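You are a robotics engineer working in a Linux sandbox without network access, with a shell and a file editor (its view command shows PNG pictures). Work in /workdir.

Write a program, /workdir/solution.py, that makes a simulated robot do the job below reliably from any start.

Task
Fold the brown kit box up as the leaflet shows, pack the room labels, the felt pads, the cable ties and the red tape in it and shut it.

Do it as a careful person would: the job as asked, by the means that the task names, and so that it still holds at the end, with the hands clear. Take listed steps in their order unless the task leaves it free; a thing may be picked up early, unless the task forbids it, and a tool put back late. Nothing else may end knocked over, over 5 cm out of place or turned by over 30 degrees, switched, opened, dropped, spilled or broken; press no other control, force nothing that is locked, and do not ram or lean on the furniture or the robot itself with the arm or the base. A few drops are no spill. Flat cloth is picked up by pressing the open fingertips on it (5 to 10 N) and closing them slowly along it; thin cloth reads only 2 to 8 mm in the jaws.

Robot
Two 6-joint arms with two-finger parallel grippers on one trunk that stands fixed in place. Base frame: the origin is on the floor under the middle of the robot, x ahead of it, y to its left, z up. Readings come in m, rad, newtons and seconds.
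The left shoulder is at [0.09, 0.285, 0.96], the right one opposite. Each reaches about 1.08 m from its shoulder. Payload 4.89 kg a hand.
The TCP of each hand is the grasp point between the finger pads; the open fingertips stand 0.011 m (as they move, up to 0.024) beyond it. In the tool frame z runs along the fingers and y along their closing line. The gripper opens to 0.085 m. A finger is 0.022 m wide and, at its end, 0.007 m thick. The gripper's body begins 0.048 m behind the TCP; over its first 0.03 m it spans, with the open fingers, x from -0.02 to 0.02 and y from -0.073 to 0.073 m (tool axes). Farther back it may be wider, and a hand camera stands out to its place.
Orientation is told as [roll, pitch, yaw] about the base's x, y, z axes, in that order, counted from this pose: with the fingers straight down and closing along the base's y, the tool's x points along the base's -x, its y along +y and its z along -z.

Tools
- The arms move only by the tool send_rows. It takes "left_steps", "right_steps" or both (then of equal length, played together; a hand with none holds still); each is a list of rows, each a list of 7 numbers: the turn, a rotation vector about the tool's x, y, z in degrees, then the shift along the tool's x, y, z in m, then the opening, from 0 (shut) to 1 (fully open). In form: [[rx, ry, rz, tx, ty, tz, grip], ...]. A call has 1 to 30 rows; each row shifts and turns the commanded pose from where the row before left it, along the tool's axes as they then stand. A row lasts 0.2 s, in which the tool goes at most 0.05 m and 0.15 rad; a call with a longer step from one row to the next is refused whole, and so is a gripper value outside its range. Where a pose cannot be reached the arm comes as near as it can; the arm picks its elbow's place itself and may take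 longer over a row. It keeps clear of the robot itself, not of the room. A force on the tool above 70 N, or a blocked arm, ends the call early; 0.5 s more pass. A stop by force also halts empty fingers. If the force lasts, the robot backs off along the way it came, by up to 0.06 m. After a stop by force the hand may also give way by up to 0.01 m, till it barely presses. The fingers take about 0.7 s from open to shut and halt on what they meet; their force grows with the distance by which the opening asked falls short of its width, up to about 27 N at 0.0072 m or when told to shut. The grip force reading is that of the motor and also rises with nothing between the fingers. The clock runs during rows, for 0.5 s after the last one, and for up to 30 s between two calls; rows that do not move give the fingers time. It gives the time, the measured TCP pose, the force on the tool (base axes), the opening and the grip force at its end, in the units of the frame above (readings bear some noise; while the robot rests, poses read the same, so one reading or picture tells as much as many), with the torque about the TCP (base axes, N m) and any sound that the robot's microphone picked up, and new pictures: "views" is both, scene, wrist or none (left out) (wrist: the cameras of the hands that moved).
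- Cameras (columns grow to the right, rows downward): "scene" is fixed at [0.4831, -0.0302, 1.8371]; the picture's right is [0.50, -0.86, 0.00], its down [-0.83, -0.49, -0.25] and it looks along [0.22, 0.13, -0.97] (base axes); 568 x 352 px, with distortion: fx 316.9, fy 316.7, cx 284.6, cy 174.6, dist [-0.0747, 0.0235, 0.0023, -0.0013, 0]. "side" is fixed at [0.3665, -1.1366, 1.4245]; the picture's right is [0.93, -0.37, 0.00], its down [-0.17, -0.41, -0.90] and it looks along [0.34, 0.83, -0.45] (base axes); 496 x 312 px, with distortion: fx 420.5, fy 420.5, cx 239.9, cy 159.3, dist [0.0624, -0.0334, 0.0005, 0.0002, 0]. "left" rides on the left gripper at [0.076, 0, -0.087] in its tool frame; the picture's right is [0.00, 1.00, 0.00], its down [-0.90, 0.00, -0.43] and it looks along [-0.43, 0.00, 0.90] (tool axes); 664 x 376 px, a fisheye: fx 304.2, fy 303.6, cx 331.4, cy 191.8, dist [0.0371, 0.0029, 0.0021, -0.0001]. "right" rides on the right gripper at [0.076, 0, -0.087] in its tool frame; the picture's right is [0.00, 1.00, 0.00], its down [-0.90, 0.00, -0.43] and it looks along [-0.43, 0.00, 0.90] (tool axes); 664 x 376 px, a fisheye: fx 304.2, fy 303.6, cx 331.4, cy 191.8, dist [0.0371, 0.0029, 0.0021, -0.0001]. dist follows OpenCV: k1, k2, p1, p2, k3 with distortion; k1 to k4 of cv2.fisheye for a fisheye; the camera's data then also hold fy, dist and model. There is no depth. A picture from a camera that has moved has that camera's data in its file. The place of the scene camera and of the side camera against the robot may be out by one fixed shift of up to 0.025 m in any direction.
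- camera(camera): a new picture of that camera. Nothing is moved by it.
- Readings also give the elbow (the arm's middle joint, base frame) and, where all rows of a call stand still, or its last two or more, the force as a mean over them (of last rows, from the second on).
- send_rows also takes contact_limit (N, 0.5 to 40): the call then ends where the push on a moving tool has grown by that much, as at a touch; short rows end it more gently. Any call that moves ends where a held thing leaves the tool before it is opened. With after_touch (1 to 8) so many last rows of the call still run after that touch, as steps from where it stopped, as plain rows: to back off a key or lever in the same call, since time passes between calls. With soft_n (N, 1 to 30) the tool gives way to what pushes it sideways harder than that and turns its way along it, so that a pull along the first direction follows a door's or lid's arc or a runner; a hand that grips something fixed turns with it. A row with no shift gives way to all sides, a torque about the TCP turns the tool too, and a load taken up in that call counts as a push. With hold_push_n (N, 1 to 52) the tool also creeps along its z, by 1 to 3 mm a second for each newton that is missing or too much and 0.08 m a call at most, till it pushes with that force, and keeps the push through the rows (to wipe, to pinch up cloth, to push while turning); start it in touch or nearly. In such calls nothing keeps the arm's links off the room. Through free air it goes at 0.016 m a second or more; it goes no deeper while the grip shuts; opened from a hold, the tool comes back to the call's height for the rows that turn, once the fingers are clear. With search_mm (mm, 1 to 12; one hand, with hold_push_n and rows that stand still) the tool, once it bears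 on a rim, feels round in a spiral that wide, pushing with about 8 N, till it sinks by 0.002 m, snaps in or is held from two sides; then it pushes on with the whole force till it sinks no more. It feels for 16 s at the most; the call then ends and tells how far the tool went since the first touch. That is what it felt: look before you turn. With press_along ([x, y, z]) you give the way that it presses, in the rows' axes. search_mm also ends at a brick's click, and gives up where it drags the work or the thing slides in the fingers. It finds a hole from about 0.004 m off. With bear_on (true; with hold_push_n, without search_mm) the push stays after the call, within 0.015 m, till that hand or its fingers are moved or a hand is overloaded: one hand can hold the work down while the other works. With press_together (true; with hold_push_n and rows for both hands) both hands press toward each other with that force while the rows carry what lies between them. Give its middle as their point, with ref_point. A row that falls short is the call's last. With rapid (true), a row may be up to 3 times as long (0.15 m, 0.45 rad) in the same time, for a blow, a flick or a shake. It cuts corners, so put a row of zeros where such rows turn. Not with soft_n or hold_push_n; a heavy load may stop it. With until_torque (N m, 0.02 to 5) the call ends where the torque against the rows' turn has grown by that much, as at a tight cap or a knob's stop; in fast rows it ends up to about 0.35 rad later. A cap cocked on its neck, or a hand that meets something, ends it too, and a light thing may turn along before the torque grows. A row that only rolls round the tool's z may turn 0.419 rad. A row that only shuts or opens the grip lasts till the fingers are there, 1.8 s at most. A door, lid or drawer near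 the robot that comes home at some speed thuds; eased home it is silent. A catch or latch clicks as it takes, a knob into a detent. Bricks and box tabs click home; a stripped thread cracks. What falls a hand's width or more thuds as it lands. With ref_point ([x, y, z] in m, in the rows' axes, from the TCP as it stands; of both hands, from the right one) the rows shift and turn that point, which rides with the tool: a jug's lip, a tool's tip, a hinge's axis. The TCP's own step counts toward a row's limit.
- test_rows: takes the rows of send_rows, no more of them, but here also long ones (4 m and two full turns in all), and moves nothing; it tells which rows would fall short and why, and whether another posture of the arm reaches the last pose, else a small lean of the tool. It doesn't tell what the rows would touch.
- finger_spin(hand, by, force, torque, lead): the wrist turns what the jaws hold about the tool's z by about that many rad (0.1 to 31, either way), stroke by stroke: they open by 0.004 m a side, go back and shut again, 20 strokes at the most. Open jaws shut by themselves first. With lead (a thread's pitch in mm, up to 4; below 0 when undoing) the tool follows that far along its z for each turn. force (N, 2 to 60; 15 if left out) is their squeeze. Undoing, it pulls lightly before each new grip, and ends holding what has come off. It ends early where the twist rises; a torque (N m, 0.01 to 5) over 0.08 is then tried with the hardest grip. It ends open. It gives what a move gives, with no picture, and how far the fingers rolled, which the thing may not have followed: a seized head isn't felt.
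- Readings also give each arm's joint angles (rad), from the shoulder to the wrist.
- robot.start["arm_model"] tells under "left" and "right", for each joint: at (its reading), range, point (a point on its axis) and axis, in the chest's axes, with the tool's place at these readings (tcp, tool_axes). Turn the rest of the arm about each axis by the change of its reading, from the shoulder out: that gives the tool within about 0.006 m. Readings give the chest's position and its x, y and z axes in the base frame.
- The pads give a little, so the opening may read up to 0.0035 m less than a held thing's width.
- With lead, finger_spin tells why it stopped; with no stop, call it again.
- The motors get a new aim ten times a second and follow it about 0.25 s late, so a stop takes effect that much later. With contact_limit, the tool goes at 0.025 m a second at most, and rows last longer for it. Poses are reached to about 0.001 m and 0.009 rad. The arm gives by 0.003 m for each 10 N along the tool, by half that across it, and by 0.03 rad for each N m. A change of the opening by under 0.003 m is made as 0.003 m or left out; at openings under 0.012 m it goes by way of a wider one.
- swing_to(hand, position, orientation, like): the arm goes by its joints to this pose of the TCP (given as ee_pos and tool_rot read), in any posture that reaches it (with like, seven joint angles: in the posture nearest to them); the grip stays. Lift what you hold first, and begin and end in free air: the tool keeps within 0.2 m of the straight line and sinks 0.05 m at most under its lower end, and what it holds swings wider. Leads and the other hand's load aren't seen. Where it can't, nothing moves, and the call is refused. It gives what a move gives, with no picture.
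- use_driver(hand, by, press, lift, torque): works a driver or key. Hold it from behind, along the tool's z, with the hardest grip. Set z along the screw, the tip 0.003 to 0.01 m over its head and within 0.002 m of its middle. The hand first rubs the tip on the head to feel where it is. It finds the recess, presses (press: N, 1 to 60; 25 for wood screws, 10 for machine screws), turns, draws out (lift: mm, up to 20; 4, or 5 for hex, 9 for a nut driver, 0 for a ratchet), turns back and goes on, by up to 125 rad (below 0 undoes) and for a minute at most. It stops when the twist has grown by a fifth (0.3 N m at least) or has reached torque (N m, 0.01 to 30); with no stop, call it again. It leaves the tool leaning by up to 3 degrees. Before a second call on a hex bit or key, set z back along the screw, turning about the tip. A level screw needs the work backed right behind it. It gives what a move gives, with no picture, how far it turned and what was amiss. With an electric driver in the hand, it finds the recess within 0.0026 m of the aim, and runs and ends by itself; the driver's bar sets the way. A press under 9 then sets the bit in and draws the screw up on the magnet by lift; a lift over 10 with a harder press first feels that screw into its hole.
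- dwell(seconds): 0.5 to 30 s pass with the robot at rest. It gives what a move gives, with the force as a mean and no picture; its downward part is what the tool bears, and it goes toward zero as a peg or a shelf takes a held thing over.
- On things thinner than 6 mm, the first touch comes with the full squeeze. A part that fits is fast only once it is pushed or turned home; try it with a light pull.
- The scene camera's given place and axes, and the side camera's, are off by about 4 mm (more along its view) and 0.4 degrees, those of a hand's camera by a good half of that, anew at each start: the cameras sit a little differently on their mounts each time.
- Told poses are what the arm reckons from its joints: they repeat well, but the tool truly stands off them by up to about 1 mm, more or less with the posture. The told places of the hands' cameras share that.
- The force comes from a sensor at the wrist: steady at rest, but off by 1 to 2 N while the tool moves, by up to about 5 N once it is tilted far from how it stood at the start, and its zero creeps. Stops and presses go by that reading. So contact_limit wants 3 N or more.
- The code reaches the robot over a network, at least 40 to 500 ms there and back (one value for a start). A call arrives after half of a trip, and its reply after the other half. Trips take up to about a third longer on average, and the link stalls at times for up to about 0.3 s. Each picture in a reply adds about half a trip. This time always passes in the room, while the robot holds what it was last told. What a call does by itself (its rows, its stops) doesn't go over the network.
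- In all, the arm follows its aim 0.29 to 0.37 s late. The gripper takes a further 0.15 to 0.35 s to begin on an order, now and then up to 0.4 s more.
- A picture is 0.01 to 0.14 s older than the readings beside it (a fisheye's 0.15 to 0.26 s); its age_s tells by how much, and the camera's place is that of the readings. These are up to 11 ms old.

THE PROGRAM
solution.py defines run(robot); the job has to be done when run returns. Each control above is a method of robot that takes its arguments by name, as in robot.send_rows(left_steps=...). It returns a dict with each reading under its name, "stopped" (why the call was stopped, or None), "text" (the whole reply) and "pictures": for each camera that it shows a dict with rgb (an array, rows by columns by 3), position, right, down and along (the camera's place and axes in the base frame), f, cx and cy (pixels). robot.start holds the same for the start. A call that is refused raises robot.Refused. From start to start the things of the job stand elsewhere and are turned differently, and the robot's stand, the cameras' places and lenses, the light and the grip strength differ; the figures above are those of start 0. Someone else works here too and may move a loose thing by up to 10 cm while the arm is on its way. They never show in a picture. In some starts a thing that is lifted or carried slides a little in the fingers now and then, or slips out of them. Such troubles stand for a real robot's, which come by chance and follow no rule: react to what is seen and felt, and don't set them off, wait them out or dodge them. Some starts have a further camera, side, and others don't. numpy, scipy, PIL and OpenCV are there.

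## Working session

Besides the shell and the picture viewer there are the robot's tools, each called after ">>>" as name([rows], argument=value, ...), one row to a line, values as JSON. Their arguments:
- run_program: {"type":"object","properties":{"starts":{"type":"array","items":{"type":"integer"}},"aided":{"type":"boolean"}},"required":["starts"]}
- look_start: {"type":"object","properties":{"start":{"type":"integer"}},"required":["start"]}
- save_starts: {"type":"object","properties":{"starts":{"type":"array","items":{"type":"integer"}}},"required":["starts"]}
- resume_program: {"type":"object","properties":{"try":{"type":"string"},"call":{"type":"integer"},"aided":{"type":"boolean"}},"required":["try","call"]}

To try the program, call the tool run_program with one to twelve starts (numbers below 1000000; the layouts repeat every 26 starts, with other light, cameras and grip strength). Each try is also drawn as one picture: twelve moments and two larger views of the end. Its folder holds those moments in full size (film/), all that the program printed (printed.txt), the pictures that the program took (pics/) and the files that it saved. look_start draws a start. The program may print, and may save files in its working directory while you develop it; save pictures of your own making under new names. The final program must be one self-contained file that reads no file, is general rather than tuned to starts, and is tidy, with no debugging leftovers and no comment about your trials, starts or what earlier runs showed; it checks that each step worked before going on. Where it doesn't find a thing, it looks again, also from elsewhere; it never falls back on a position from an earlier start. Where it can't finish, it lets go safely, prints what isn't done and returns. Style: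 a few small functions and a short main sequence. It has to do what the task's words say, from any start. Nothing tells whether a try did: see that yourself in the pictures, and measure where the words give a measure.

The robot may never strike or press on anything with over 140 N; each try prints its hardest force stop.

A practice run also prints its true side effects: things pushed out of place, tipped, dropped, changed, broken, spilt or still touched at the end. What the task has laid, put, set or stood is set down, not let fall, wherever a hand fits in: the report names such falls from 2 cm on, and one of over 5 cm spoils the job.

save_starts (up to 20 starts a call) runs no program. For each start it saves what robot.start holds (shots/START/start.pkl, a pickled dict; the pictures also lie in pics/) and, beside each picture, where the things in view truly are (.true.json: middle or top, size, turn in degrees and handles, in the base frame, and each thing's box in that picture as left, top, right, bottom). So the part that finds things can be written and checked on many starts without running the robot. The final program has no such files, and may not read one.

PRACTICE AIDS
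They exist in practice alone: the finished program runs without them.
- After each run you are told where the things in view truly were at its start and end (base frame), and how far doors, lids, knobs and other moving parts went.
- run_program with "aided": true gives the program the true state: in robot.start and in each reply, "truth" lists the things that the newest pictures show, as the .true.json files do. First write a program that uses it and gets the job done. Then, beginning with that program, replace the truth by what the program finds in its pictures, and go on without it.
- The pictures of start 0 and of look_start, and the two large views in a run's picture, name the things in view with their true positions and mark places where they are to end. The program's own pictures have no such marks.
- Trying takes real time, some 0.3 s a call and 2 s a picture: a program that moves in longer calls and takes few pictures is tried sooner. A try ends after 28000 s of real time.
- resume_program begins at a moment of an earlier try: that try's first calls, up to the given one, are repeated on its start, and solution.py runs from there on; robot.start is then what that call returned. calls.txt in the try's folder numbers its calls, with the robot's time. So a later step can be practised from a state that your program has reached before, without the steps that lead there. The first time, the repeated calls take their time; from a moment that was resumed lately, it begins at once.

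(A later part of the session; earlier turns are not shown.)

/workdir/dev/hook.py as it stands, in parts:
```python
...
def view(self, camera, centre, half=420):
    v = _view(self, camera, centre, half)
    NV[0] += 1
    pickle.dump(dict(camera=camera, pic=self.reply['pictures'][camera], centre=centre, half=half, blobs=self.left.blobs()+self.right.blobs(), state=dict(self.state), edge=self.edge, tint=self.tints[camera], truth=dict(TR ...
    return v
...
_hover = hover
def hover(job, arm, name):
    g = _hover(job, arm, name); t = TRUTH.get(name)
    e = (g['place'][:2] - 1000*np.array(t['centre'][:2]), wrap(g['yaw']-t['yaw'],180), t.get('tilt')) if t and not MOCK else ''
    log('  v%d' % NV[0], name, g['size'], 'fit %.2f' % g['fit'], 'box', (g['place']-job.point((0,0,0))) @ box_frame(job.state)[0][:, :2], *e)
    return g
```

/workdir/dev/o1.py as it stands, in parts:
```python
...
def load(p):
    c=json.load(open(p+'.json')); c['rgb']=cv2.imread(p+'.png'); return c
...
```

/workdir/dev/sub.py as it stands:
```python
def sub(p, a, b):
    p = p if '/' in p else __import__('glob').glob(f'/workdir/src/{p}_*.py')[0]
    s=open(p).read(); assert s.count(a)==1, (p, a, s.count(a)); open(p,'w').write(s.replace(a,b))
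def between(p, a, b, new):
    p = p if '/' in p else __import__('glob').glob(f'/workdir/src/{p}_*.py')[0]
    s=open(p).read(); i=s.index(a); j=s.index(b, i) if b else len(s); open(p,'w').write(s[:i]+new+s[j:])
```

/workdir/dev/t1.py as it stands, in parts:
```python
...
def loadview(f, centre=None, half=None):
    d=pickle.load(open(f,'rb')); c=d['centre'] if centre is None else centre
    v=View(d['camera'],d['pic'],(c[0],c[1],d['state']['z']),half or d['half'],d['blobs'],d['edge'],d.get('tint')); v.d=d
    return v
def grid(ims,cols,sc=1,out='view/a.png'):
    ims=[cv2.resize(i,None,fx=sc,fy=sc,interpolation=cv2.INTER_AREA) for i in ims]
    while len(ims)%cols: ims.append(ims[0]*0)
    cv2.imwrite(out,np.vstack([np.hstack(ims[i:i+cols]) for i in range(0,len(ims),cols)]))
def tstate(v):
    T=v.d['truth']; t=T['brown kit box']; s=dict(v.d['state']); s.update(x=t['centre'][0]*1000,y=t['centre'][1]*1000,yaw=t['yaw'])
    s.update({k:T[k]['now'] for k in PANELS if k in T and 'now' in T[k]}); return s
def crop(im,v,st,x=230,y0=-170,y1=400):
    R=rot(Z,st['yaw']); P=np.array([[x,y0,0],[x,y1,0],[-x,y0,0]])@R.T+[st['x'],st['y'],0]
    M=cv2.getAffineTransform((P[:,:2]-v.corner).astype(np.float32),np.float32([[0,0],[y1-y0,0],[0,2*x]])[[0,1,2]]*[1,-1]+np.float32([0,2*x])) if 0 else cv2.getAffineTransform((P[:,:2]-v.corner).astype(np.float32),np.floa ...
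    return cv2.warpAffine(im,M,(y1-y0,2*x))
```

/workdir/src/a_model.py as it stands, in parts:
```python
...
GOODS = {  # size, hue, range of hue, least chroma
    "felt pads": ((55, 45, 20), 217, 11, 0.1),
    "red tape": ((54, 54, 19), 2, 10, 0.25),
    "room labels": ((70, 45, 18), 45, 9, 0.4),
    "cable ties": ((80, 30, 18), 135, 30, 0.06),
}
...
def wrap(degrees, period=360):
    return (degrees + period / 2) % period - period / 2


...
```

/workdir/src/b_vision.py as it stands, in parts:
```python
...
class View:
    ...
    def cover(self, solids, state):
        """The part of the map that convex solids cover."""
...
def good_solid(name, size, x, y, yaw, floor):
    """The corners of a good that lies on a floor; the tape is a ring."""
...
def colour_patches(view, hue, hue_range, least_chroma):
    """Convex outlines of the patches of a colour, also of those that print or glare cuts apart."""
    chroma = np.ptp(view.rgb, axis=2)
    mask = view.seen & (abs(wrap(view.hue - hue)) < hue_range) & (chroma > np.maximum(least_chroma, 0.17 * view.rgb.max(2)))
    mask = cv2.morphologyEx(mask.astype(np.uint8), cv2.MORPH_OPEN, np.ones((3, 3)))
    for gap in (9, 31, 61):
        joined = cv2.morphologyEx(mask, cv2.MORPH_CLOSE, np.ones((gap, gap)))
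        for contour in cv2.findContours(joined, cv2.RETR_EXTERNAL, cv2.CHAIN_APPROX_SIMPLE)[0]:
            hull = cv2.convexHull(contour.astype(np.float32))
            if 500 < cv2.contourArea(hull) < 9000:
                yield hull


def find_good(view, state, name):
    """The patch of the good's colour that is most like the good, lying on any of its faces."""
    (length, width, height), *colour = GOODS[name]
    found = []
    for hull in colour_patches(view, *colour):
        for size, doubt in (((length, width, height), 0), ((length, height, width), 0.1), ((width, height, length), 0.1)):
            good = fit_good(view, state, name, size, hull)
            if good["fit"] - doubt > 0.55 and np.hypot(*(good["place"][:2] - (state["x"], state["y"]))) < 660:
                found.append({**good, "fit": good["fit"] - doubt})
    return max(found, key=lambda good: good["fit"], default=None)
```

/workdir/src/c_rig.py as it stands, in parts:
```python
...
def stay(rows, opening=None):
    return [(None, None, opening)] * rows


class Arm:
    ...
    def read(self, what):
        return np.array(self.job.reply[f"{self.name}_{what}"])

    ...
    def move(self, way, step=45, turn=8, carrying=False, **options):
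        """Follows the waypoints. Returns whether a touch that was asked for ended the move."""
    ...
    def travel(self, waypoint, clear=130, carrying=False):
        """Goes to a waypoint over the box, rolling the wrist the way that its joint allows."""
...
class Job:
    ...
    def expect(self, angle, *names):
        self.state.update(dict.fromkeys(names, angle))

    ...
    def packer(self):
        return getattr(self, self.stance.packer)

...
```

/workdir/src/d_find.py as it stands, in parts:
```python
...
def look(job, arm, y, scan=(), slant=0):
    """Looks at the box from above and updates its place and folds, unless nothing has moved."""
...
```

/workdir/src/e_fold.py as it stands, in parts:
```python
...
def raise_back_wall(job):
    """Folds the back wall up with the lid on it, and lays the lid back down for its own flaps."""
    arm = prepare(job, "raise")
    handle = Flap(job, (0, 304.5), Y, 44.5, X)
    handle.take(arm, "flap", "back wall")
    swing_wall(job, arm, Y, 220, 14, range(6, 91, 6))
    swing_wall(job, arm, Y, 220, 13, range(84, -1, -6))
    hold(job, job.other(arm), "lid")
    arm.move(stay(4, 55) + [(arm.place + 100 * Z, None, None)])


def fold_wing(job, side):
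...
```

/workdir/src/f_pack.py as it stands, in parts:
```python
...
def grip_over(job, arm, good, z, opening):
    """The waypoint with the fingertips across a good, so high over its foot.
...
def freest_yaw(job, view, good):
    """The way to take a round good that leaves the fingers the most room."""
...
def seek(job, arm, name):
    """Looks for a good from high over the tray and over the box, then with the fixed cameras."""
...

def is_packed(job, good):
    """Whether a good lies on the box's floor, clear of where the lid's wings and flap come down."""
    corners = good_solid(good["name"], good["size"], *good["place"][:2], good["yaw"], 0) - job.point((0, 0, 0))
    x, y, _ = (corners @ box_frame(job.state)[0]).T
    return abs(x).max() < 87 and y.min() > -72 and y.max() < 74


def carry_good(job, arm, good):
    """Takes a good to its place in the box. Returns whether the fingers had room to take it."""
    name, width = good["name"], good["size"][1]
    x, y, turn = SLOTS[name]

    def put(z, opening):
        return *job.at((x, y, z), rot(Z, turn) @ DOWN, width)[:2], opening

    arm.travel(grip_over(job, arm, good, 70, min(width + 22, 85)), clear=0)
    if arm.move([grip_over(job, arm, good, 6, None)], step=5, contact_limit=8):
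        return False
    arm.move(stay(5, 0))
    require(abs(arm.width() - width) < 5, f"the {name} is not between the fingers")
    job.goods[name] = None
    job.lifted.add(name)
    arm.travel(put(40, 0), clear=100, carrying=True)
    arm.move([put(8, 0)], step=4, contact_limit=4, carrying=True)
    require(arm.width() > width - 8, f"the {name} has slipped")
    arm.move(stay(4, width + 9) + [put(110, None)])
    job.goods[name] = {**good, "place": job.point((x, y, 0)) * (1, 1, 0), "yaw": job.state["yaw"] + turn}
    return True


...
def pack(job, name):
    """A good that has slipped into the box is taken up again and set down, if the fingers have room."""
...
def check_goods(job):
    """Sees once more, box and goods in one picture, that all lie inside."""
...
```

View /workdir/view/a.png

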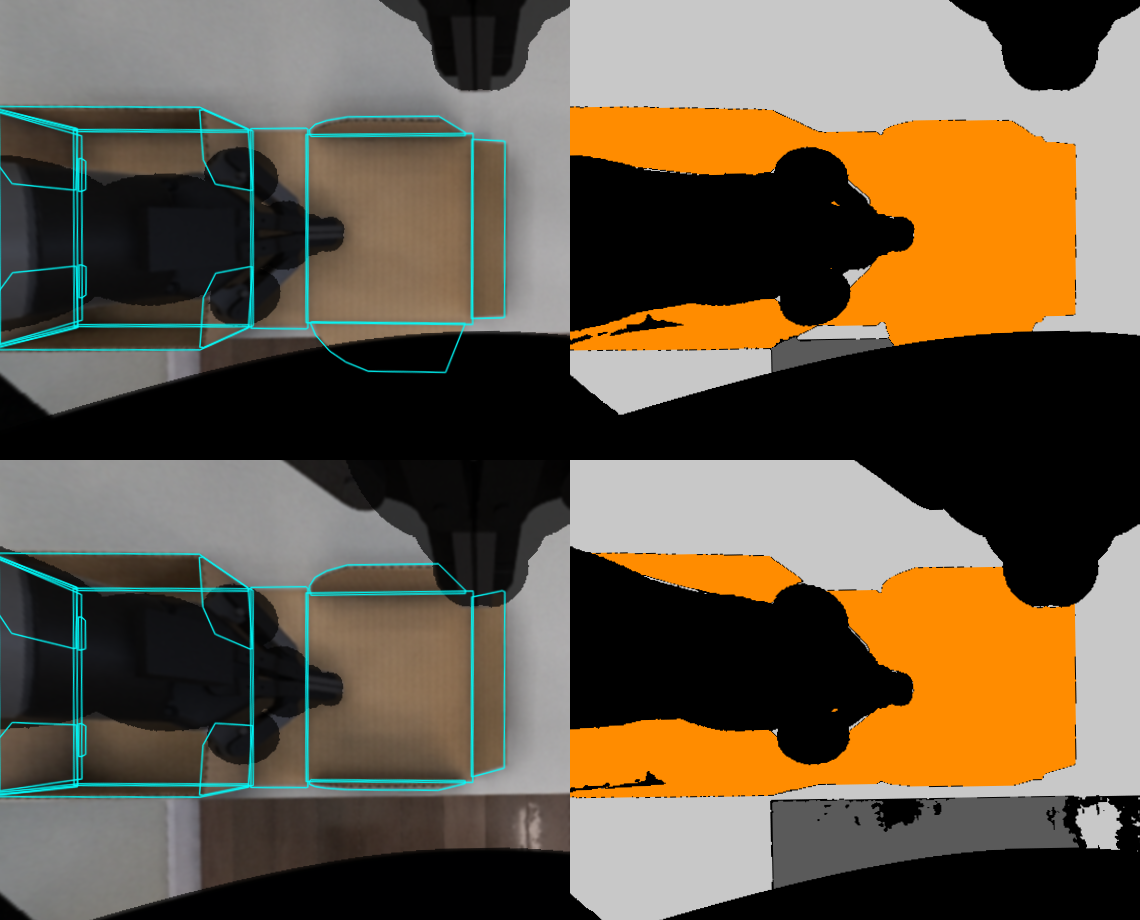

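```bash
cd /workdir && cp -r src dev/src_055 && python3 - <<'E'
exec(open('dev/sub.py').read())
sub('e','''    arm.move(stay(4, 55) + [(arm.place + 100 * Z, None, None)])
''','''    arm.move(stay(4, 55) + [(arm.place + 100 * Z, None, None)])
    job.expect(52, "flap")
''')
between('b','''    for gap in (9, 31, 61):''','''def find_good''','''    points = np.argwhere(mask)[:, ::-1].astype(np.float32)
    for gap in (9, 21, 41):
        groups = cv2.connectedComponents(cv2.dilate(mask, np.ones((gap, gap))))[1][mask > 0]
        for group in np.unique(groups):
            hull = cv2.convexHull(points[groups == group])
            if 500 < cv2.contourArea(hull) < 9000:
                yield hull


''')
between('f','''def hover(''','''def is_packed''','''def hover(job, arm, name):
    """Brings the open hand over a good, looking until the good is seen twice in the same place."""
    seen = job.goods[name] or seek(job, arm, name)
    for _ in range(5):
        good = seen
        arm.travel(grip_over(job, arm, good, 115, min(good["size"][1] + 24, 85)))
        seen = find_good(job.view(arm.name, good["place"], 220), job.state, name) or seek(job, arm, name)
        if seen["size"][0] == seen["size"][1]:
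            seen["yaw"] = freest_yaw(job, job.last_view, {**seen, "yaw": good["yaw"]})
        if seen["fit"] > 0.7 and np.linalg.norm(seen["place"] - good["place"]) < 8:
            break
    job.goods[name] = seen
    return seen


''')
sub('f','''min(width + 22, 85)), clear=0)''','''min(width + 22, 85)))''')
E
cat > dev/t45.py <<'E'
exec(open('dev/t1.py').read())
new=colour_patches
ns={}; exec(open('dev/src_055/a_model.py').read()+open('dev/src_055/b_vision.py').read(),ns); old=ns['colour_patches']
from multiprocessing import Pool
def one(f):
    global colour_patches
    d=pickle.load(open(f,'rb'))
    if d['half']!=220 and d['camera']!='scene' and d['state'].get('back wall',0)<20: return []
    v=loadview(f); out=[]
    for name in GOODS:
        t=d['truth'].get(name)
        if not t or not d['edge']: continue
        c=np.array(t['centre'])*1000
        if d['half']==220 and np.hypot(*(c[:2]-np.array(d['centre'][:2])))>30: continue
        r=[]
        for fn in (old,new):
            colour_patches=fn; t0=time.time()
            g=find_good(v,d['state'],name)
            r.append((None if g is None else np.hypot(*(g['place'][:2]-c[:2])), g and g['fit'], time.time()-t0))
        out.append((f,name,d['half'],r))
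    return out
fs=[f for p in ('055','054','048','047') for f in sorted(glob.glob(f'runs/{p}_*/v0[3-5]*.pkl'))]
with Pool(8) as P: R=[x for o in P.map(one,fs) for x in o]
print(len(R))
for k in (0,1):
    for half in (220,420):
        e=[r[3][k][0] for r in R if r[2]==half]; print(k,half,'n',len(e),'none',sum(x is None for x in e),'>3',sum(x is not None and x>3 for x in e),'t',np.mean([r[3][k][2] for r in R if r[2]==half]))
for f,n,h,r in R:
    a,b=r[0][0],r[1][0]
    if (a is None)!=(b is None) or (a is not None and abs(a-b)>1): print(f[5:],n,h,r[0][:2],r[1][:2])
E
nproc; python3 dev/t45.py
```

```text
2
634
0 220 n 254 none 6 >3 6 t 1.3357449929545244
0 420 n 380 none 155 >3 48 t 1.2892833571684987
1 220 n 254 none 0 >3 6 t 1.3422196211777335
1 420 n 380 none 156 >3 29 t 1.2862798326893856
055_start136/v044.pkl felt pads 420 (np.float64(20.57426717987688), np.float64(0.8562046102997717)) (np.float64(1.0404880253294502), np.float64(0.7272829693597123))
055_start136/v044.pkl room labels 420 (np.float64(20.77853372834034), np.float64(0.8587455620108442)) (np.float64(4.397385212697331), np.float64(0.7859473765945675))
055_start136/v047.pkl felt pads 420 (np.float64(20.795268278721686), np.float64(0.8489769394673173)) (np.float64(1.4312636081507801), np.float64(0.7350490234318894))
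055_start136/v047.pkl room labels 420 (np.float64(22.781217512898333), np.float64(0.8692478926691314)) (np.float64(4.775409998222543), np.float64(0.7725189406628337))
055_start136/v050.pkl felt pads 420 (np.float64(20.610904701856573), np.float64(0.8577219962228788)) (np.float64(1.6503881980229347), np.float64(0.734582381721616))
055_start136/v050.pkl room labels 420 (np.float64(20.766429601391312), np.float64(0.8698633904552322)) (np.float64(4.509379021466979), np.float64(0.7821960729123991))
055_start29/v044.pkl cable ties 220 (None, None) (np.float64(2.4695196659126015), np.float64(0.8737111628158748))
055_start29/v047.pkl cable ties 220 (None, None) (np.float64(2.9384156225707776), np.float64(0.8743333369402607))
055_start29/v050.pkl cable ties 220 (None, None) (np.float64(1.9962520876497205), np.float64(0.8763166017426072))
055_start29/v053.pkl cable ties 220 (None, None) (np.float64(2.6873355090649946), np.float64(0.87014210712823))
055_start29/v056.pkl cable ties 220 (None, None) (np.float64(2.1205517878917037), np.float64(0.8764137179779758))
055_start29/v059.pkl cable ties 220 (None, None) (np.float64(2.7190055425154656), np.float64(0.8698735697565901))
048_start131/v032.pkl felt pads 420 (np.float64(13.015349316350935), np.float64(0.8224623209975943)) (np.float64(2.9066870936675273), np.float64(0.7488546118704216))
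048_start131/v037.pkl felt pads 420 (np.float64(15.579761640797411), np.float64(0.8486921282683775)) (np.float64(2.727544399343804), np.float64(0.6965004995425279))
048_start143/v036.pkl felt pads 420 (np.float64(18.25040866551799), np.float64(0.8485801670947862)) (np.float64(0.6834320710190153), np.float64(0.7870516520461409))
047_start117/v039.pkl felt pads 420 (np.float64(15.166320344619118), np.float64(0.8165371041887896)) (np.float64(0.31236743135582673), np.float64(0.7241603149397987))
047_start117/v039.pkl room labels 420 (np.float64(18.627961935150626), np.float64(0.9577990168718761)) (np.float64(1.7063779011479365), np.float64(0.7585407647863989))
047_start117/v043.pkl felt pads 420 (np.float64(15.44079247386064), np.float64(0.8162098231162799)) (np.float64(0.3281521517822091), np.float64(0.7237978529920905))
047_start117/v043.pkl room labels 420 (np.float64(18.607276843015356), np.float64(0.9501930108885439)) (np.float64(1.4993654567252412), np.float64(0.7664593584902132))
047_start117/v048.pkl felt pads 420 (np.float64(15.394464012428687), np.float64(0.8191149294962269)) (np.float64(0.49250179954884016), np.float64(0.7230069379998268))
047_start117/v048.pkl room labels 420 (np.float64(18.733756596388893), np.float64(0.9542256784143535)) (np.float64(1.4161042555891499), np.float64(0.7631592456394491))
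047_start126/v048.pkl felt pads 420 (np.float64(16.690683324101975), np.float64(0.8478320270830927)) (np.float64(0.47810741074878854), np.float64(0.747669526940192))
047_start126/v048.pkl room labels 420 (np.float64(15.679343936735822), np.float64(0.9173774324881396)) (np.float64(1.2576080932831222), np.float64(0.7920267389382024))
047_start126/v052.pkl felt pads 420 (np.float64(16.677229996474104), np.float64(0.8447621656063921)) (np.float64(0.12267549355131512), np.float64(0.7430378161079169))
047_start126/v052.pkl room labels 420 (np.float64(15.464584920831289), np.float64(0.9246269378508775)) (np.float64(0.9604882703162458), np.float64(0.7929523741992026))
047_start126/v056.pkl felt pads 420 (np.float64(16.9331898907815), np.float64(0.8421784237195602)) (np.float64(0.3308581321089434), np.float64(0.7394133810978833))
047_start126/v056.pkl room labels 420 (np.float64(15.516267884357298), np.float64(0.9190558003842944)) (np.float64(1.3669247594604261), np.float64(0.7888008256428797))
047_start142/v037.pkl felt pads 420 (np.float64(15.3266971617303), np.float64(0.8482571601384088)) (np.float64(1.365207284072623), np.float64(0.7742933717650629))
047_start142/v037.pkl cable ties 420 (np.float64(1.122863378017256), np.float64(0.9257948550250473)) (None, None)
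```

```bash
cd /workdir && cat > dev/t46.py <<'E'
exec(open('dev/t1.py').read())
ims=[]
for f in sys.argv[1:]:
    v=loadview('runs/'+f+'.pkl'); st=v.d['state']; s=tstate(v)
    a=np.clip(v.rgb[...,::-1]*200,0,255).astype(np.uint8); a[~v.seen]//=2
    for name in GOODS:
        for h in colour_patches(v,*GOODS[name][1:]): cv2.polylines(a,[h.astype(np.int32)],True,(255,255,255),1)
    ims+=[crop(a,v,s,170,-380,200)]
grid(ims,2,1)
E
python3 dev/t46.py 055_start136/v044 047_start142/v037 047_start117/v039 048_start131/v037; sed -n '/check_goods/,$p' runs/055_start136/log.txt | cut -c1-130
```

```text
c268 t739 check_goods
  v43 l  err [ 0.3 -1.2 -0.1] BW=36/42 LID=24/17
  v45 red tape (54, 54, 19) fit 0.94 box [-34.4 -31.1] [-0.2 -1.2] -77.96398168746032 0
  v46 l  err [ 0.1 -1.3 -0.1] BW=35/42 LID=25/17
  v48 red tape (54, 54, 19) fit 0.94 box [-34.6 -31.3] [-0.3 -1. ] -77.45204180508131 0
  v49 l  err [ 0.1 -1.1 -0.2] BW=37/42 LID=23/17
  v51 red tape (54, 54, 19) fit 0.94 box [-34.4 -30.9] [-0.4 -1.3] -79.37021321868608 0
c286 t775 shut_lid
  v52 l  err [ 0.4 -1.1 -0.2] LID=22/17
  v53 l  err [ 0.6 -0.4  0.3] BW=87/88 LID=91/92 FLAP=90/86
```

View /workdir/view/a.png

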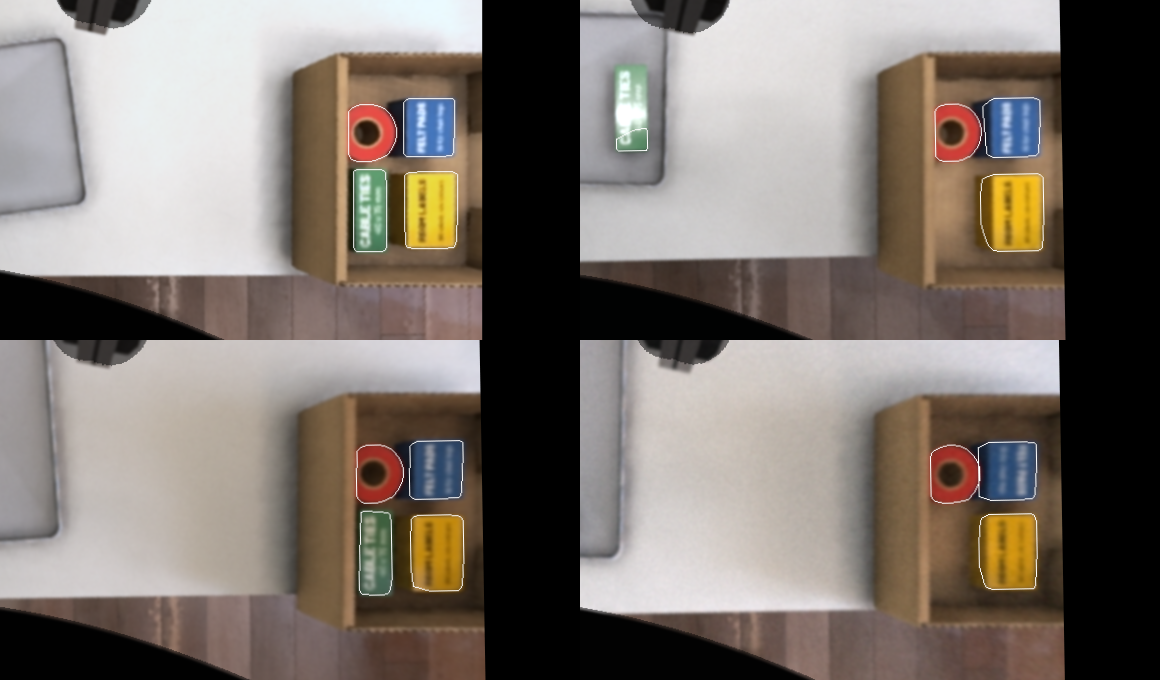

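```bash
cd /workdir && sed -i 's/for gap in (9, 21, 41)/for gap in (9, 31, 61)/' src/b_vision.py && python3 dev/t46.py 055_start136/v043 047_start142/v037 && python3 - <<'E'
exec(open('/workdir/dev/t1.py').read())
v=loadview('runs/055_start136/v043.pkl'); st=v.d['state']
for n in GOODS: print(find_good(v,st,n))
t=v.d['truth']['red tape']; c=np.array(t['centre'])*1000
m=cv2.erode(v.cover([good_solid('red tape',(54,54,19),*c[:2],0,st['z']+3)],st),np.ones((7,7)))>0
ch=np.ptp(v.rgb,axis=2); print(np.percentile(wrap(v.hue[m]),[10,30,50,70,90]),np.percentile(100*ch[m],[10,30,50,70,90]),np.median(v.rgb[m],0))
E
```

```text
{'name': 'felt pads', 'fit': np.float64(0.832052185387169), 'place': array([742.9, -66.9,   0. ]), 'yaw': np.float64(180.19211862398043), 'size': (45, 20, 55)}
None
{'name': 'room labels', 'fit': np.float64(0.8745269812418145), 'place': array([669.4, -77.6,   0. ]), 'yaw': np.float64(179.66380274424654), 'size': (70, 45, 18)}
{'name': 'cable ties', 'fit': np.float64(0.8174413447006758), 'place': array([669.9, -19.5,   0. ]), 'yaw': np.float64(183.83296648086713), 'size': (80, 30, 18)}
[-23.3  -5.7  -0.1  22.3  27. ] [ 6.9 13.7 17.7 25.  30.1] [1.1 0.8 0.8]
```

View /workdir/view/a.png

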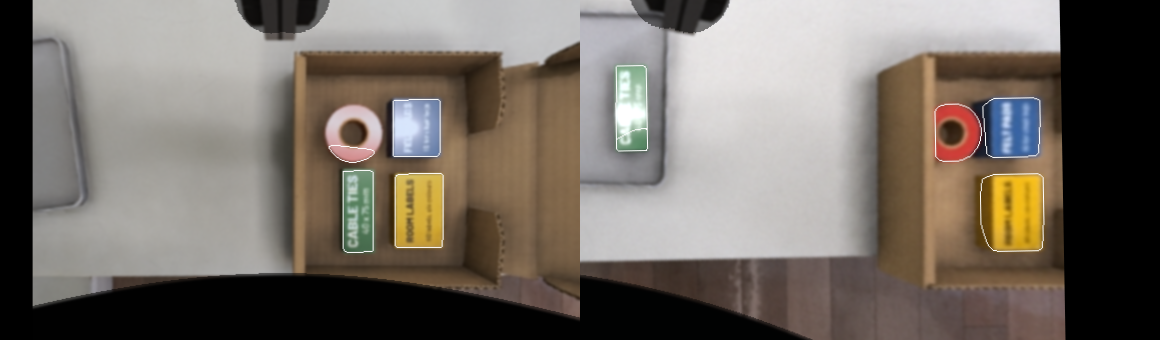

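```bash
cd /workdir && python3 - <<'E'
exec(open('dev/sub.py').read())
between('f','def check_goods','','''def check_goods(job):
    """Sees once more, box and goods in one picture, that all lie inside; a doubtful one gets a closer look."""
    look(job, job.packer(), -100)
    job.goods = {name: find_good(job.last_view, job.state, name) for name in GOODS}
    for name, good in job.goods.items():
        if not (good and is_packed(job, good)):
            pack(job, name)

''')
E
tail -5 src/f_pack.py; head -3 src/g_main.py; dev/mk; python3 dev/mock.py 3 | tail -3; dev/mk
```

```text
    job.goods = {name: find_good(job.last_view, job.state, name) for name in GOODS}
    for name, good in job.goods.items():
        if not (good and is_packed(job, good)):
            pack(job, name)


# ---------------------------------------------------------------- the job

The box is folded, packed and shut.
mock done: t=955 calls=322 pics=55
```

>>> run_program(starts=[200,201,202,203,204,205,206,207,208,209,210,211], aided=true)

```text
start 200: the program ran to its end; ended at 882 s after 308 calls; force stops 0; side effects: none; picture: runs/056_start200/film.png
truly, at the start (base frame, m): brown kit box middle [0.81, -0.044, 0.741], turned -161.0 degrees; room labels middle [0.853, 0.346, 0.753], turned -80.0 degrees; brown kit box inside top [0.81, -0.045, 0.743], turned -161.0 degrees; felt pads middle [0.793, 0.284, 0.754], turned -88.0 degrees; cable ties middle [0.661, 0.308, 0.753], turned -81.0 degrees; red tape middle [0.725, 0.341, 0.753], turned -83.0 degrees; brown kit box right side middle [0.693, -0.085, 0.741], turned to 0.0 degrees (shut 90.0, open 0.0); brown kit box right front ear middle [0.655, 0.021, 0.741], turned to -0.0 degrees (shut 90.0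, open 0.0); brown kit box right back ear middle [0.73, -0.191, 0.741], turned to 0.0 degrees (shut 90.0, open 0.0); brown kit box front wall middle [0.772, 0.064, 0.741], turned to -0.0 degrees (shut 90.0, open 0.0); brown kit box wall top middle [0.761, 0.093, 0.741], turned to -0.0 degrees (shut 90.0, open 0.0); brown kit box inner wall middle [0.751, 0.122, 0.741], turned to -0.0 degrees (shut 90.0, open 0.0); brown kit box right lid wing middle [0.778, -0.295, 0.741], turned to 0.0 degrees (shut 90.0, open 0.0); brown kit box back wall middle [0.848, -0.152, 0.741], turned to -0.0 degrees (shut 90.0, open 0.0); goods tray middle [0.761, 0.31, 0.746], turned -83.0 degrees
truly, at the end (base frame, m): brown kit box middle [0.709, -0.044, 0.741], turned 179.0 degrees; room labels middle [0.671, -0.072, 0.752], turned -1.0 degrees; brown kit box inside top [0.709, -0.045, 0.743], turned 179.0 degrees; felt pads middle [0.748, -0.07, 0.753], turned 1.0 degrees; cable ties middle [0.671, -0.014, 0.752], turned 0.0 degrees; red tape middle [0.745, -0.013, 0.752], turned 131.0 degrees; brown kit box right lid wing middle [0.618, -0.046, 0.775], turned to 90.3 degrees (shut 90.0, open 0.0); brown kit box wall top middle [0.71, 0.04, 0.797], turned to 89.9 degrees (shut 90.0, open 0.0); brown kit box right side middle [0.613, -0.043, 0.769], turned to 89.3 degrees (shut 90.0, open 0.0); brown kit box lid middle [0.709, -0.051, 0.796], turned to 92.5 degrees (shut 90.0, open 0.0); brown kit box right front ear middle [0.643, 0.041, 0.769], turned to 89.6 degrees (shut 90.0, open 0.0); brown kit box lid flap middle [0.71, 0.032, 0.773], turned to 86.1 degrees (shut 90.0, open 0.0); brown kit box inner wall middle [0.71, 0.037, 0.769], turned to 90.5 degrees (shut 90.0, open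 0.0); brown kit box front wall middle [0.71, 0.043, 0.769], turned to 89.5 degrees (shut 90.0, open 0.0); brown kit box right back ear middle [0.641, -0.126, 0.769], turned to 89.5 degrees (shut 90.0, open 0.0); brown kit box back wall middle [0.708, -0.131, 0.769], turned to 87.7 degrees (shut 90.0, open 0.0)
truly, parts that move: brown kit box right side turns from 90 (shut) to 0 (open) degrees: 0 at the start, 0 to 146.7 on the way, 89.3 at the end; brown kit box right front ear turns from 90 (shut) to 0 (open) degrees: -0 at the start, -27.9 to 147.3 on the way, 89.6 at the end; brown kit box right back ear turns from 90 (shut) to 0 (open) degrees: 0 at the start, -27.9 to 146.7 on the way, 89.5 at the end; brown kit box front wall turns from 90 (shut) to 0 (open) degrees: -0 at the start, -0.1 to 90.9 on the way, 89.5 at the end; brown kit box wall top turns from 90 (shut) to 0 (open) degrees: -0 at the start, -1.1 to 92.1 on the way, 89.9 at the end; brown kit box inner wall turns from 90 (shut) to 0 (open) degrees: -0 at the start, -0 to 124.9 on the way, 90.5 at the end; brown kit box right lid wing turns from 90 (shut) to 0 (open) degrees: 0 at the start, 0 to 152.5 on the way, 90.3 at the end; brown kit box back wall turns from 90 (shut) to 0 (open) degrees: -0 at the start, -0.1 to 90.5 on the way, 87.7 at the end
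The box is folded, packed and shut.

start 201: the program ran to its end; ended at 940 s after 301 calls; force stops 0; side effects: none; picture: runs/056_start201/film.png
truly, at the start (base frame, m): brown kit box middle [0.746, -0.049, 0.741], turned -176.0 degrees; room labels middle [0.885, 0.35, 0.753], turned -88.0 degrees; brown kit box inside top [0.746, -0.05, 0.743], turned -176.0 degrees; felt pads middle [0.817, 0.296, 0.754], turned -96.0 degrees; cable ties middle [0.69, 0.337, 0.753], turned -89.0 degrees; red tape middle [0.757, 0.361, 0.753], turned -91.0 degrees; brown kit box right back ear middle [0.63, -0.169, 0.741], turned to 0.0 degrees (shut 90.0, open 0.0); brown kit box right side middle [0.622, -0.057, 0.741], turned to 0.0 degrees (shut 90.0, open 0.0); brown kit box back wall middle [0.754, -0.163, 0.741], turned to -0.0 degrees (shut 90.0, open 0.0); brown kit box right lid wing middle [0.648, -0.283, 0.741], turned to 0.0 degrees (shut 90.0, open 0.0); goods tray middle [0.79, 0.326, 0.746], turned -91.0 degrees; brown kit box lid middle [0.761, -0.271, 0.741], turned to 0.0 degrees (shut 90.0, open 0.0); brown kit box right front ear middle [0.614, 0.055, 0.741], turned to -0.0 degrees (shut 90.0, open 0.0); brown kit box left back ear middle [0.877, -0.152, 0.741], turned to 0.0 degrees (shut 90.0, open 0.0); brown kit box inner wall middle [0.734, 0.126, 0.741], turned to -0.0 degrees (shut 90.0, open 0.0); brown kit box front wall middle [0.738, 0.065, 0.741], turned to -0.0 degrees (shut 90.0, open 0.0)
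truly, at the end (base frame, m): brown kit box middle [0.71, -0.037, 0.741], turned 180.0 degrees; room labels middle [0.669, -0.068, 0.752], turned 0.0 degrees; brown kit box inside top [0.71, -0.039, 0.743], turned 180.0 degrees; felt pads middle [0.748, -0.066, 0.753], turned 1.0 degrees; cable ties middle [0.671, -0.01, 0.752], turned 0.0 degrees; red tape middle [0.744, -0.006, 0.752], turned -132.0 degrees; brown kit box right lid wing middle [0.618, -0.041, 0.775], turned to 90.3 degrees (shut 90.0, open 0.0); brown kit box right side middle [0.613, -0.037, 0.769], turned to 89.3 degrees (shut 90.0, open 0.0); brown kit box wall top middle [0.71, 0.046, 0.797], turned to 88.6 degrees (shut 90.0, open 0.0); brown kit box lid middle [0.71, -0.045, 0.796], turned to 92.5 degrees (shut 90.0, open 0.0); brown kit box right front ear middle [0.643, 0.046, 0.769], turned to 89.6 degrees (shut 90.0, open 0.0); brown kit box lid flap middle [0.71, 0.038, 0.773], turned to 86.1 degrees (shut 90.0, open 0.0); brown kit box inner wall middle [0.71, 0.043, 0.77], turned to 91.9 degrees (shut 90.0, open 0.0); brown kit box front wall middle [0.71, 0.049, 0.769], turned to 89.5 degrees (shut 90.0, open 0.0); brown kit box right back ear middle [0.642, -0.121, 0.769], turned to 89.5 degrees (shut 90.0, open 0.0); brown kit box back wall middle [0.71, -0.125, 0.769], turned to 87.7 degrees (shut 90.0, open 0.0)
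truly, parts that move: brown kit box right back ear turns from 90 (shut) to 0 (open) degrees: 0 at the start, -28.3 to 147.6 on the way, 89.5 at the end; brown kit box right side turns from 90 (shut) to 0 (open) degrees: 0 at the start, 0 to 147 on the way, 89.3 at the end; brown kit box back wall turns from 90 (shut) to 0 (open) degrees: -0 at the start, -0.2 to 90.5 on the way, 87.7 at the end; brown kit box right lid wing turns from 90 (shut) to 0 (open) degrees: 0 at the start, 0 to 152.4 on the way, 90.3 at the end; brown kit box lid turns from 90 (shut) to 0 (open) degrees: 0 at the start, -1 to 92.5 on the way, 92.5 at the end; brown kit box right front ear turns from 90 (shut) to 0 (open) degrees: -0 at the start, -28.4 to 149.3 on the way, 89.6 at the end; brown kit box left back ear turns from 90 (shut) to 0 (open) degrees: 0 at the start, -26 to 146.4 on the way, 89.5 at the end; brown kit box inner wall turns from 90 (shut) to 0 (open) degrees: -0 at the start, -0 to 124.9 on the way, 91.9 at the end
The box is folded, packed and shut.

start 202: the program ran to its end; ended at 963 s after 296 calls; force stops 0; side effects: none; picture: runs/056_start202/film.png
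truly, at the start (base frame, m): brown kit box middle [0.779, 0.016, 0.741], turned 160.0 degrees; room labels middle [0.895, 0.41, 0.753], turned -87.0 degrees; brown kit box inside top [0.779, 0.014, 0.743], turned 160.0 degrees; felt pads middle [0.828, 0.355, 0.754], turned -95.0 degrees; cable ties middle [0.7, 0.395, 0.753], turned -88.0 degrees; red tape middle [0.767, 0.42, 0.753], turned -90.0 degrees; brown kit box right back ear middle [0.625, -0.049, 0.741], turned to 0.0 degrees (shut 90.0, open 0.0); brown kit box right lid wing middle [0.597, -0.16, 0.741], turned to 0.0 degrees (shut 90.0, open 0.0); brown kit box right side middle [0.662, 0.057, 0.741], turned to 0.0 degrees (shut 90.0, open 0.0); brown kit box back wall middle [0.741, -0.092, 0.741], turned to -0.0 degrees (shut 90.0, open 0.0); brown kit box lid middle [0.705, -0.195, 0.741], turned to 0.0 degrees (shut 90.0, open 0.0); brown kit box lid flap middle [0.67, -0.293, 0.741], turned to 0.0 degrees (shut 90.0, open 0.0); brown kit box right front ear middle [0.7, 0.163, 0.741], turned to -0.0 degrees (shut 90.0, open 0.0); brown kit box left lid wing middle [0.81, -0.236, 0.741], turned to 0.0 degrees (shut 90.0, open 0.0); brown kit box left back ear middle [0.859, -0.132, 0.741], turned to 0.0 degrees (shut 90.0, open 0.0)
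truly, at the end (base frame, m): brown kit box middle [0.708, -0.039, 0.741], turned -179.0 degrees; room labels middle [0.668, -0.07, 0.752], turned 1.0 degrees; brown kit box inside top [0.708, -0.04, 0.743], turned -179.0 degrees; felt pads middle [0.746, -0.066, 0.753], turned 1.0 degrees; cable ties middle [0.669, -0.011, 0.752], turned 1.0 degrees; red tape middle [0.742, -0.006, 0.752], turned -112.0 degrees; brown kit box right lid wing middle [0.616, -0.043, 0.775], turned to 90.3 degrees (shut 90.0, open 0.0); brown kit box wall top middle [0.707, 0.045, 0.797], turned to 88.9 degrees (shut 90.0, open 0.0); brown kit box right side middle [0.611, -0.04, 0.769], turned to 89.3 degrees (shut 90.0, open 0.0); brown kit box lid middle [0.708, -0.046, 0.796], turned to 92.4 degrees (shut 90.0, open 0.0); brown kit box right front ear middle [0.639, 0.044, 0.769], turned to 89.6 degrees (shut 90.0, open 0.0); brown kit box lid flap middle [0.707, 0.037, 0.773], turned to 86.1 degrees (shut 90.0, open 0.0); brown kit box inner wall middle [0.707, 0.041, 0.77], turned to 91.5 degrees (shut 90.0, open 0.0); brown kit box front wall middle [0.707, 0.048, 0.769], turned to 89.5 degrees (shut 90.0, open 0.0); brown kit box right back ear middle [0.641, -0.123, 0.769], turned to 89.5 degrees (shut 90.0, open 0.0); brown kit box back wall middle [0.708, -0.126, 0.769], turned to 87.7 degrees (shut 90.0, open 0.0)
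truly, parts that move: brown kit box right back ear turns from 90 (shut) to 0 (open) degrees: 0 at the start, -27.7 to 146.5 on the way, 89.5 at the end; brown kit box right lid wing turns from 90 (shut) to 0 (open) degrees: 0 at the start, 0 to 152.3 on the way, 90.3 at the end; brown kit box right side turns from 90 (shut) to 0 (open) degrees: 0 at the start, 0 to 146.2 on the way, 89.3 at the end; brown kit box back wall turns from 90 (shut) to 0 (open) degrees: -0 at the start, -0 to 90.4 on the way, 87.7 at the end; brown kit box lid turns from 90 (shut) to 0 (open) degrees: 0 at the start, -1.2 to 92.5 on the way, 92.4 at the end; brown kit box lid flap turns from 90 (shut) to 0 (open) degrees: 0 at the start, -1.1 to 104.9 on the way, 86.1 at the end; brown kit box right front ear turns from 90 (shut) to 0 (open) degrees: -0 at the start, -27.7 to 147.9 on the way, 89.6 at the end; brown kit box left lid wing turns from 90 (shut) to 0 (open) degrees: 0 at the start, 0 to 152.8 on the way, 90.5 at the end
The box is folded, packed and shut.

start 203: the program ran to its end; ended at 851 s after 301 calls; force stops 0; side effects: none; picture: runs/056_start203/film.png
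truly, at the start (base frame, m): brown kit box middle [0.765, 0.047, 0.741], turned 180.0 degrees; room labels middle [0.913, 0.394, 0.753], turned -79.0 degrees; brown kit box inside top [0.765, 0.045, 0.743], turned 180.0 degrees; felt pads middle [0.855, 0.33, 0.754], turned -87.0 degrees; cable ties middle [0.722, 0.352, 0.753], turned -80.0 degrees; red tape middle [0.785, 0.386, 0.753], turned -82.0 degrees; brown kit box right back ear middle [0.641, -0.066, 0.741], turned to 0.0 degrees (shut 90.0, open 0.0); brown kit box right side middle [0.641, 0.047, 0.741], turned to -0.0 degrees (shut 90.0, open 0.0); brown kit box right lid wing middle [0.652, -0.18, 0.741], turned to 0.0 degrees (shut 90.0, open 0.0); brown kit box back wall middle [0.765, -0.067, 0.741], turned to -0.0 degrees (shut 90.0, open 0.0); brown kit box right front ear middle [0.641, 0.159, 0.741], turned to -0.0 degrees (shut 90.0, open 0.0); brown kit box lid middle [0.765, -0.176, 0.741], turned to 0.0 degrees (shut 90.0, open 0.0); brown kit box front wall middle [0.765, 0.161, 0.741], turned to -0.0 degrees (shut 90.0, open 0.0); goods tray middle [0.823, 0.356, 0.746], turned -82.0 degrees; brown kit box wall top middle [0.765, 0.192, 0.741], turned to -0.0 degrees (shut 90.0, open 0.0); brown kit box inner wall middle [0.765, 0.222, 0.741], turned to -0.0 degrees (shut 90.0, open 0.0)
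truly, at the end (base frame, m): brown kit box middle [0.733, -0.046, 0.741], turned 179.0 degrees; room labels middle [0.693, -0.074, 0.752], turned -1.0 degrees; brown kit box inside top [0.733, -0.047, 0.743], turned 179.0 degrees; felt pads middle [0.771, -0.074, 0.753], turned -2.0 degrees; cable ties middle [0.696, -0.016, 0.752], turned -2.0 degrees; red tape middle [0.768, -0.016, 0.752], turned 128.0 degrees; brown kit box right lid wing middle [0.641, -0.047, 0.775], turned to 90.2 degrees (shut 90.0, open 0.0); brown kit box wall top middle [0.735, 0.038, 0.797], turned to 89.0 degrees (shut 90.0, open 0.0); brown kit box right side middle [0.636, -0.043, 0.769], turned to 89.3 degrees (shut 90.0, open 0.0); brown kit box lid middle [0.732, -0.053, 0.796], turned to 92.4 degrees (shut 90.0, open 0.0); brown kit box right front ear middle [0.667, 0.039, 0.769], turned to 89.6 degrees (shut 90.0, open 0.0); brown kit box lid flap middle [0.735, 0.03, 0.773], turned to 86.1 degrees (shut 90.0, open 0.0); brown kit box inner wall middle [0.735, 0.035, 0.77], turned to 91.4 degrees (shut 90.0, open 0.0); brown kit box front wall middle [0.735, 0.041, 0.769], turned to 89.5 degrees (shut 90.0, open 0.0); brown kit box right back ear middle [0.663, -0.127, 0.769], turned to 89.5 degrees (shut 90.0, open 0.0); brown kit box back wall middle [0.73, -0.133, 0.769], turned to 87.7 degrees (shut 90.0, open 0.0)
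truly, parts that move: brown kit box right back ear turns from 90 (shut) to 0 (open) degrees: 0 at the start, -27.9 to 146.9 on the way, 89.5 at the end; brown kit box right side turns from 90 (shut) to 0 (open) degrees: -0 at the start, -0 to 146.8 on the way, 89.3 at the end; brown kit box right lid wing turns from 90 (shut) to 0 (open) degrees: 0 at the start, 0 to 152.3 on the way, 90.2 at the end; brown kit box back wall turns from 90 (shut) to 0 (open) degrees: -0 at the start, -0 to 90.5 on the way, 87.7 at the end; brown kit box right front ear turns from 90 (shut) to 0 (open) degrees: -0 at the start, -27.9 to 147.3 on the way, 89.6 at the end; brown kit box lid turns from 90 (shut) to 0 (open) degrees: 0 at the start, -0.9 to 92.5 on the way, 92.4 at the end; brown kit box front wall turns from 90 (shut) to 0 (open) degrees: -0 at the start, -0.1 to 90.8 on the way, 89.5 at the end; brown kit box wall top turns from 90 (shut) to 0 (open) degrees: -0 at the start, -0 to 91.9 on the way, 89 at the end
pack room labels: the room labels is not between the fingers
The box is folded, packed and shut.

start 204: the program did not end by itself; ended at 8 s after 4 calls; force stops 0; side effects: none; picture: runs/056_start204/film.png
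truly, at the start (base frame, m): brown kit box middle [0.796, -0.082, 0.741], turned 164.0 degrees; room labels middle [0.895, 0.31, 0.753], turned -87.0 degrees; brown kit box inside top [0.795, -0.083, 0.743], turned 164.0 degrees; felt pads middle [0.828, 0.255, 0.754], turned -95.0 degrees; cable ties middle [0.7, 0.295, 0.753], turned -88.0 degrees; red tape middle [0.767, 0.32, 0.753], turned -90.0 degrees; brown kit box right back ear middle [0.645, -0.155, 0.741], turned to 0.0 degrees (shut 90.0, open 0.0); brown kit box right side middle [0.677, -0.046, 0.741], turned to 0.0 degrees (shut 90.0, open 0.0); brown kit box right lid wing middle [0.623, -0.267, 0.741], turned to 0.0 degrees (shut 90.0, open 0.0); brown kit box right front ear middle [0.709, 0.061, 0.741], turned to -0.0 degrees (shut 90.0, open 0.0); brown kit box back wall middle [0.764, -0.191, 0.741], turned to -0.0 degrees (shut 90.0, open 0.0); brown kit box lid middle [0.733, -0.296, 0.741], turned to 0.0 degrees (shut 90.0, open 0.0)
truly, at the end (base frame, m): brown kit box middle [0.796, -0.082, 0.741], turned 164.0 degrees; room labels middle [0.895, 0.31, 0.753], turned -87.0 degrees; brown kit box inside top [0.795, -0.083, 0.743], turned 164.0 degrees; felt pads middle [0.828, 0.255, 0.754], turned -95.0 degrees; cable ties middle [0.7, 0.295, 0.753], turned -88.0 degrees; red tape middle [0.767, 0.32, 0.753], turned -90.0 degrees; brown kit box right lid wing middle [0.623, -0.267, 0.741], turned to 0.0 degrees (shut 90.0, open 0.0); brown kit box lid flap middle [0.703, -0.396, 0.741], turned to 0.0 degrees (shut 90.0, open 0.0); brown kit box lid middle [0.733, -0.296, 0.741], turned to 0.0 degrees (shut 90.0, open 0.0); brown kit box right back ear middle [0.645, -0.155,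 0.741], turned to 0.0 degrees (shut 90.0, open 0.0); goods tray middle [0.8, 0.285, 0.746], turned -90.0 degrees; brown kit box back wall middle [0.764, -0.191, 0.741], turned to -0.0 degrees (shut 90.0, open 0.0); brown kit box left lid wing middle [0.841, -0.331, 0.741], turned to 0.0 degrees (shut 90.0, open 0.0); brown kit box right front ear middle [0.709, 0.061, 0.741], turned to -0.0 degrees (shut 90.0, open 0.0); brown kit box left back ear middle [0.883, -0.225, 0.741], turned to 0.0 degrees (shut 90.0, open 0.0); brown kit box right side middle [0.677, -0.046, 0.741], turned to 0.0 degrees (shut 90.0, open 0.0)
truly, parts that move: brown kit box right back ear turns from 90 (shut) to 0 (open) degrees: 0 at the start, 0 to 0 on the way, 0 at the end; brown kit box right side turns from 90 (shut) to 0 (open) degrees: 0 at the start, 0 to 0 on the way, 0 at the end; brown kit box right lid wing turns from 90 (shut) to 0 (open) degrees: 0 at the start, 0 to 0 on the way, 0 at the end; brown kit box right front ear turns from 90 (shut) to 0 (open) degrees: -0 at the start, -0 to -0 on the way, -0 at the end; brown kit box back wall turns from 90 (shut) to 0 (open) degrees: -0 at the start, -0 to -0 on the way, -0 at the end; brown kit box lid turns from 90 (shut) to 0 (open) degrees: 0 at the start, 0 to 0 on the way, 0 at the end; brown kit box lid flap turns from 90 (shut) to 0 (open) degrees: 0 at the start, 0 to 0 on the way, 0 at the end; brown kit box left lid wing turns from 90 (shut) to 0 (open) degrees: 0 at the start, 0 to 0 on the way, 0 at the end

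start 205: the program ran to its end; ended at 850 s after 295 calls; force stops 0; side effects: none; picture: runs/056_start205/film.png
truly, at the start (base frame, m): brown kit box middle [0.811, -0.09, 0.741], turned 172.0 degrees; room labels middle [0.895, 0.31, 0.753], turned -87.0 degrees; brown kit box inside top [0.811, -0.092, 0.743], turned 172.0 degrees; felt pads middle [0.828, 0.255, 0.754], turned -95.0 degrees; cable ties middle [0.7, 0.295, 0.753], turned -88.0 degrees; red tape middle [0.767, 0.32, 0.753], turned -90.0 degrees; brown kit box right back ear middle [0.673, -0.185, 0.741], turned to 0.0 degrees (shut 90.0, open 0.0); brown kit box right side middle [0.688, -0.073, 0.741], turned to 0.0 degrees (shut 90.0, open 0.0); brown kit box right lid wing middle [0.668, -0.299, 0.741], turned to 0.0 degrees (shut 90.0, open 0.0)
truly, at the end (base frame, m): brown kit box middle [0.71, -0.038, 0.741], turned 180.0 degrees; room labels middle [0.672, -0.067, 0.752], turned 0.0 degrees; brown kit box inside top [0.71, -0.039, 0.743], turned 180.0 degrees; felt pads middle [0.749, -0.064, 0.753], turned 0.0 degrees; cable ties middle [0.672, -0.009, 0.752], turned 0.0 degrees; red tape middle [0.745, -0.006, 0.752], turned 128.0 degrees; brown kit box right lid wing middle [0.619, -0.041, 0.775], turned to 90.4 degrees (shut 90.0, open 0.0); brown kit box right side middle [0.614, -0.038, 0.769], turned to 89.3 degrees (shut 90.0, open 0.0); brown kit box wall top middle [0.71, 0.046, 0.797], turned to 89.1 degrees (shut 90.0, open 0.0); brown kit box lid middle [0.71, -0.045, 0.796], turned to 92.5 degrees (shut 90.0, open 0.0); brown kit box right front ear middle [0.643, 0.046, 0.769], turned to 89.6 degrees (shut 90.0, open 0.0); brown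 kit box lid flap middle [0.71, 0.038, 0.773], turned to 86.1 degrees (shut 90.0, open 0.0); brown kit box inner wall middle [0.71, 0.043, 0.77], turned to 91.3 degrees (shut 90.0, open 0.0); brown kit box front wall middle [0.71, 0.049, 0.769], turned to 89.5 degrees (shut 90.0, open 0.0); brown kit box right back ear middle [0.643, -0.121, 0.769], turned to 89.5 degrees (shut 90.0, open 0.0); brown kit box back wall middle [0.71, -0.125, 0.769], turned to 87.7 degrees (shut 90.0, open 0.0)
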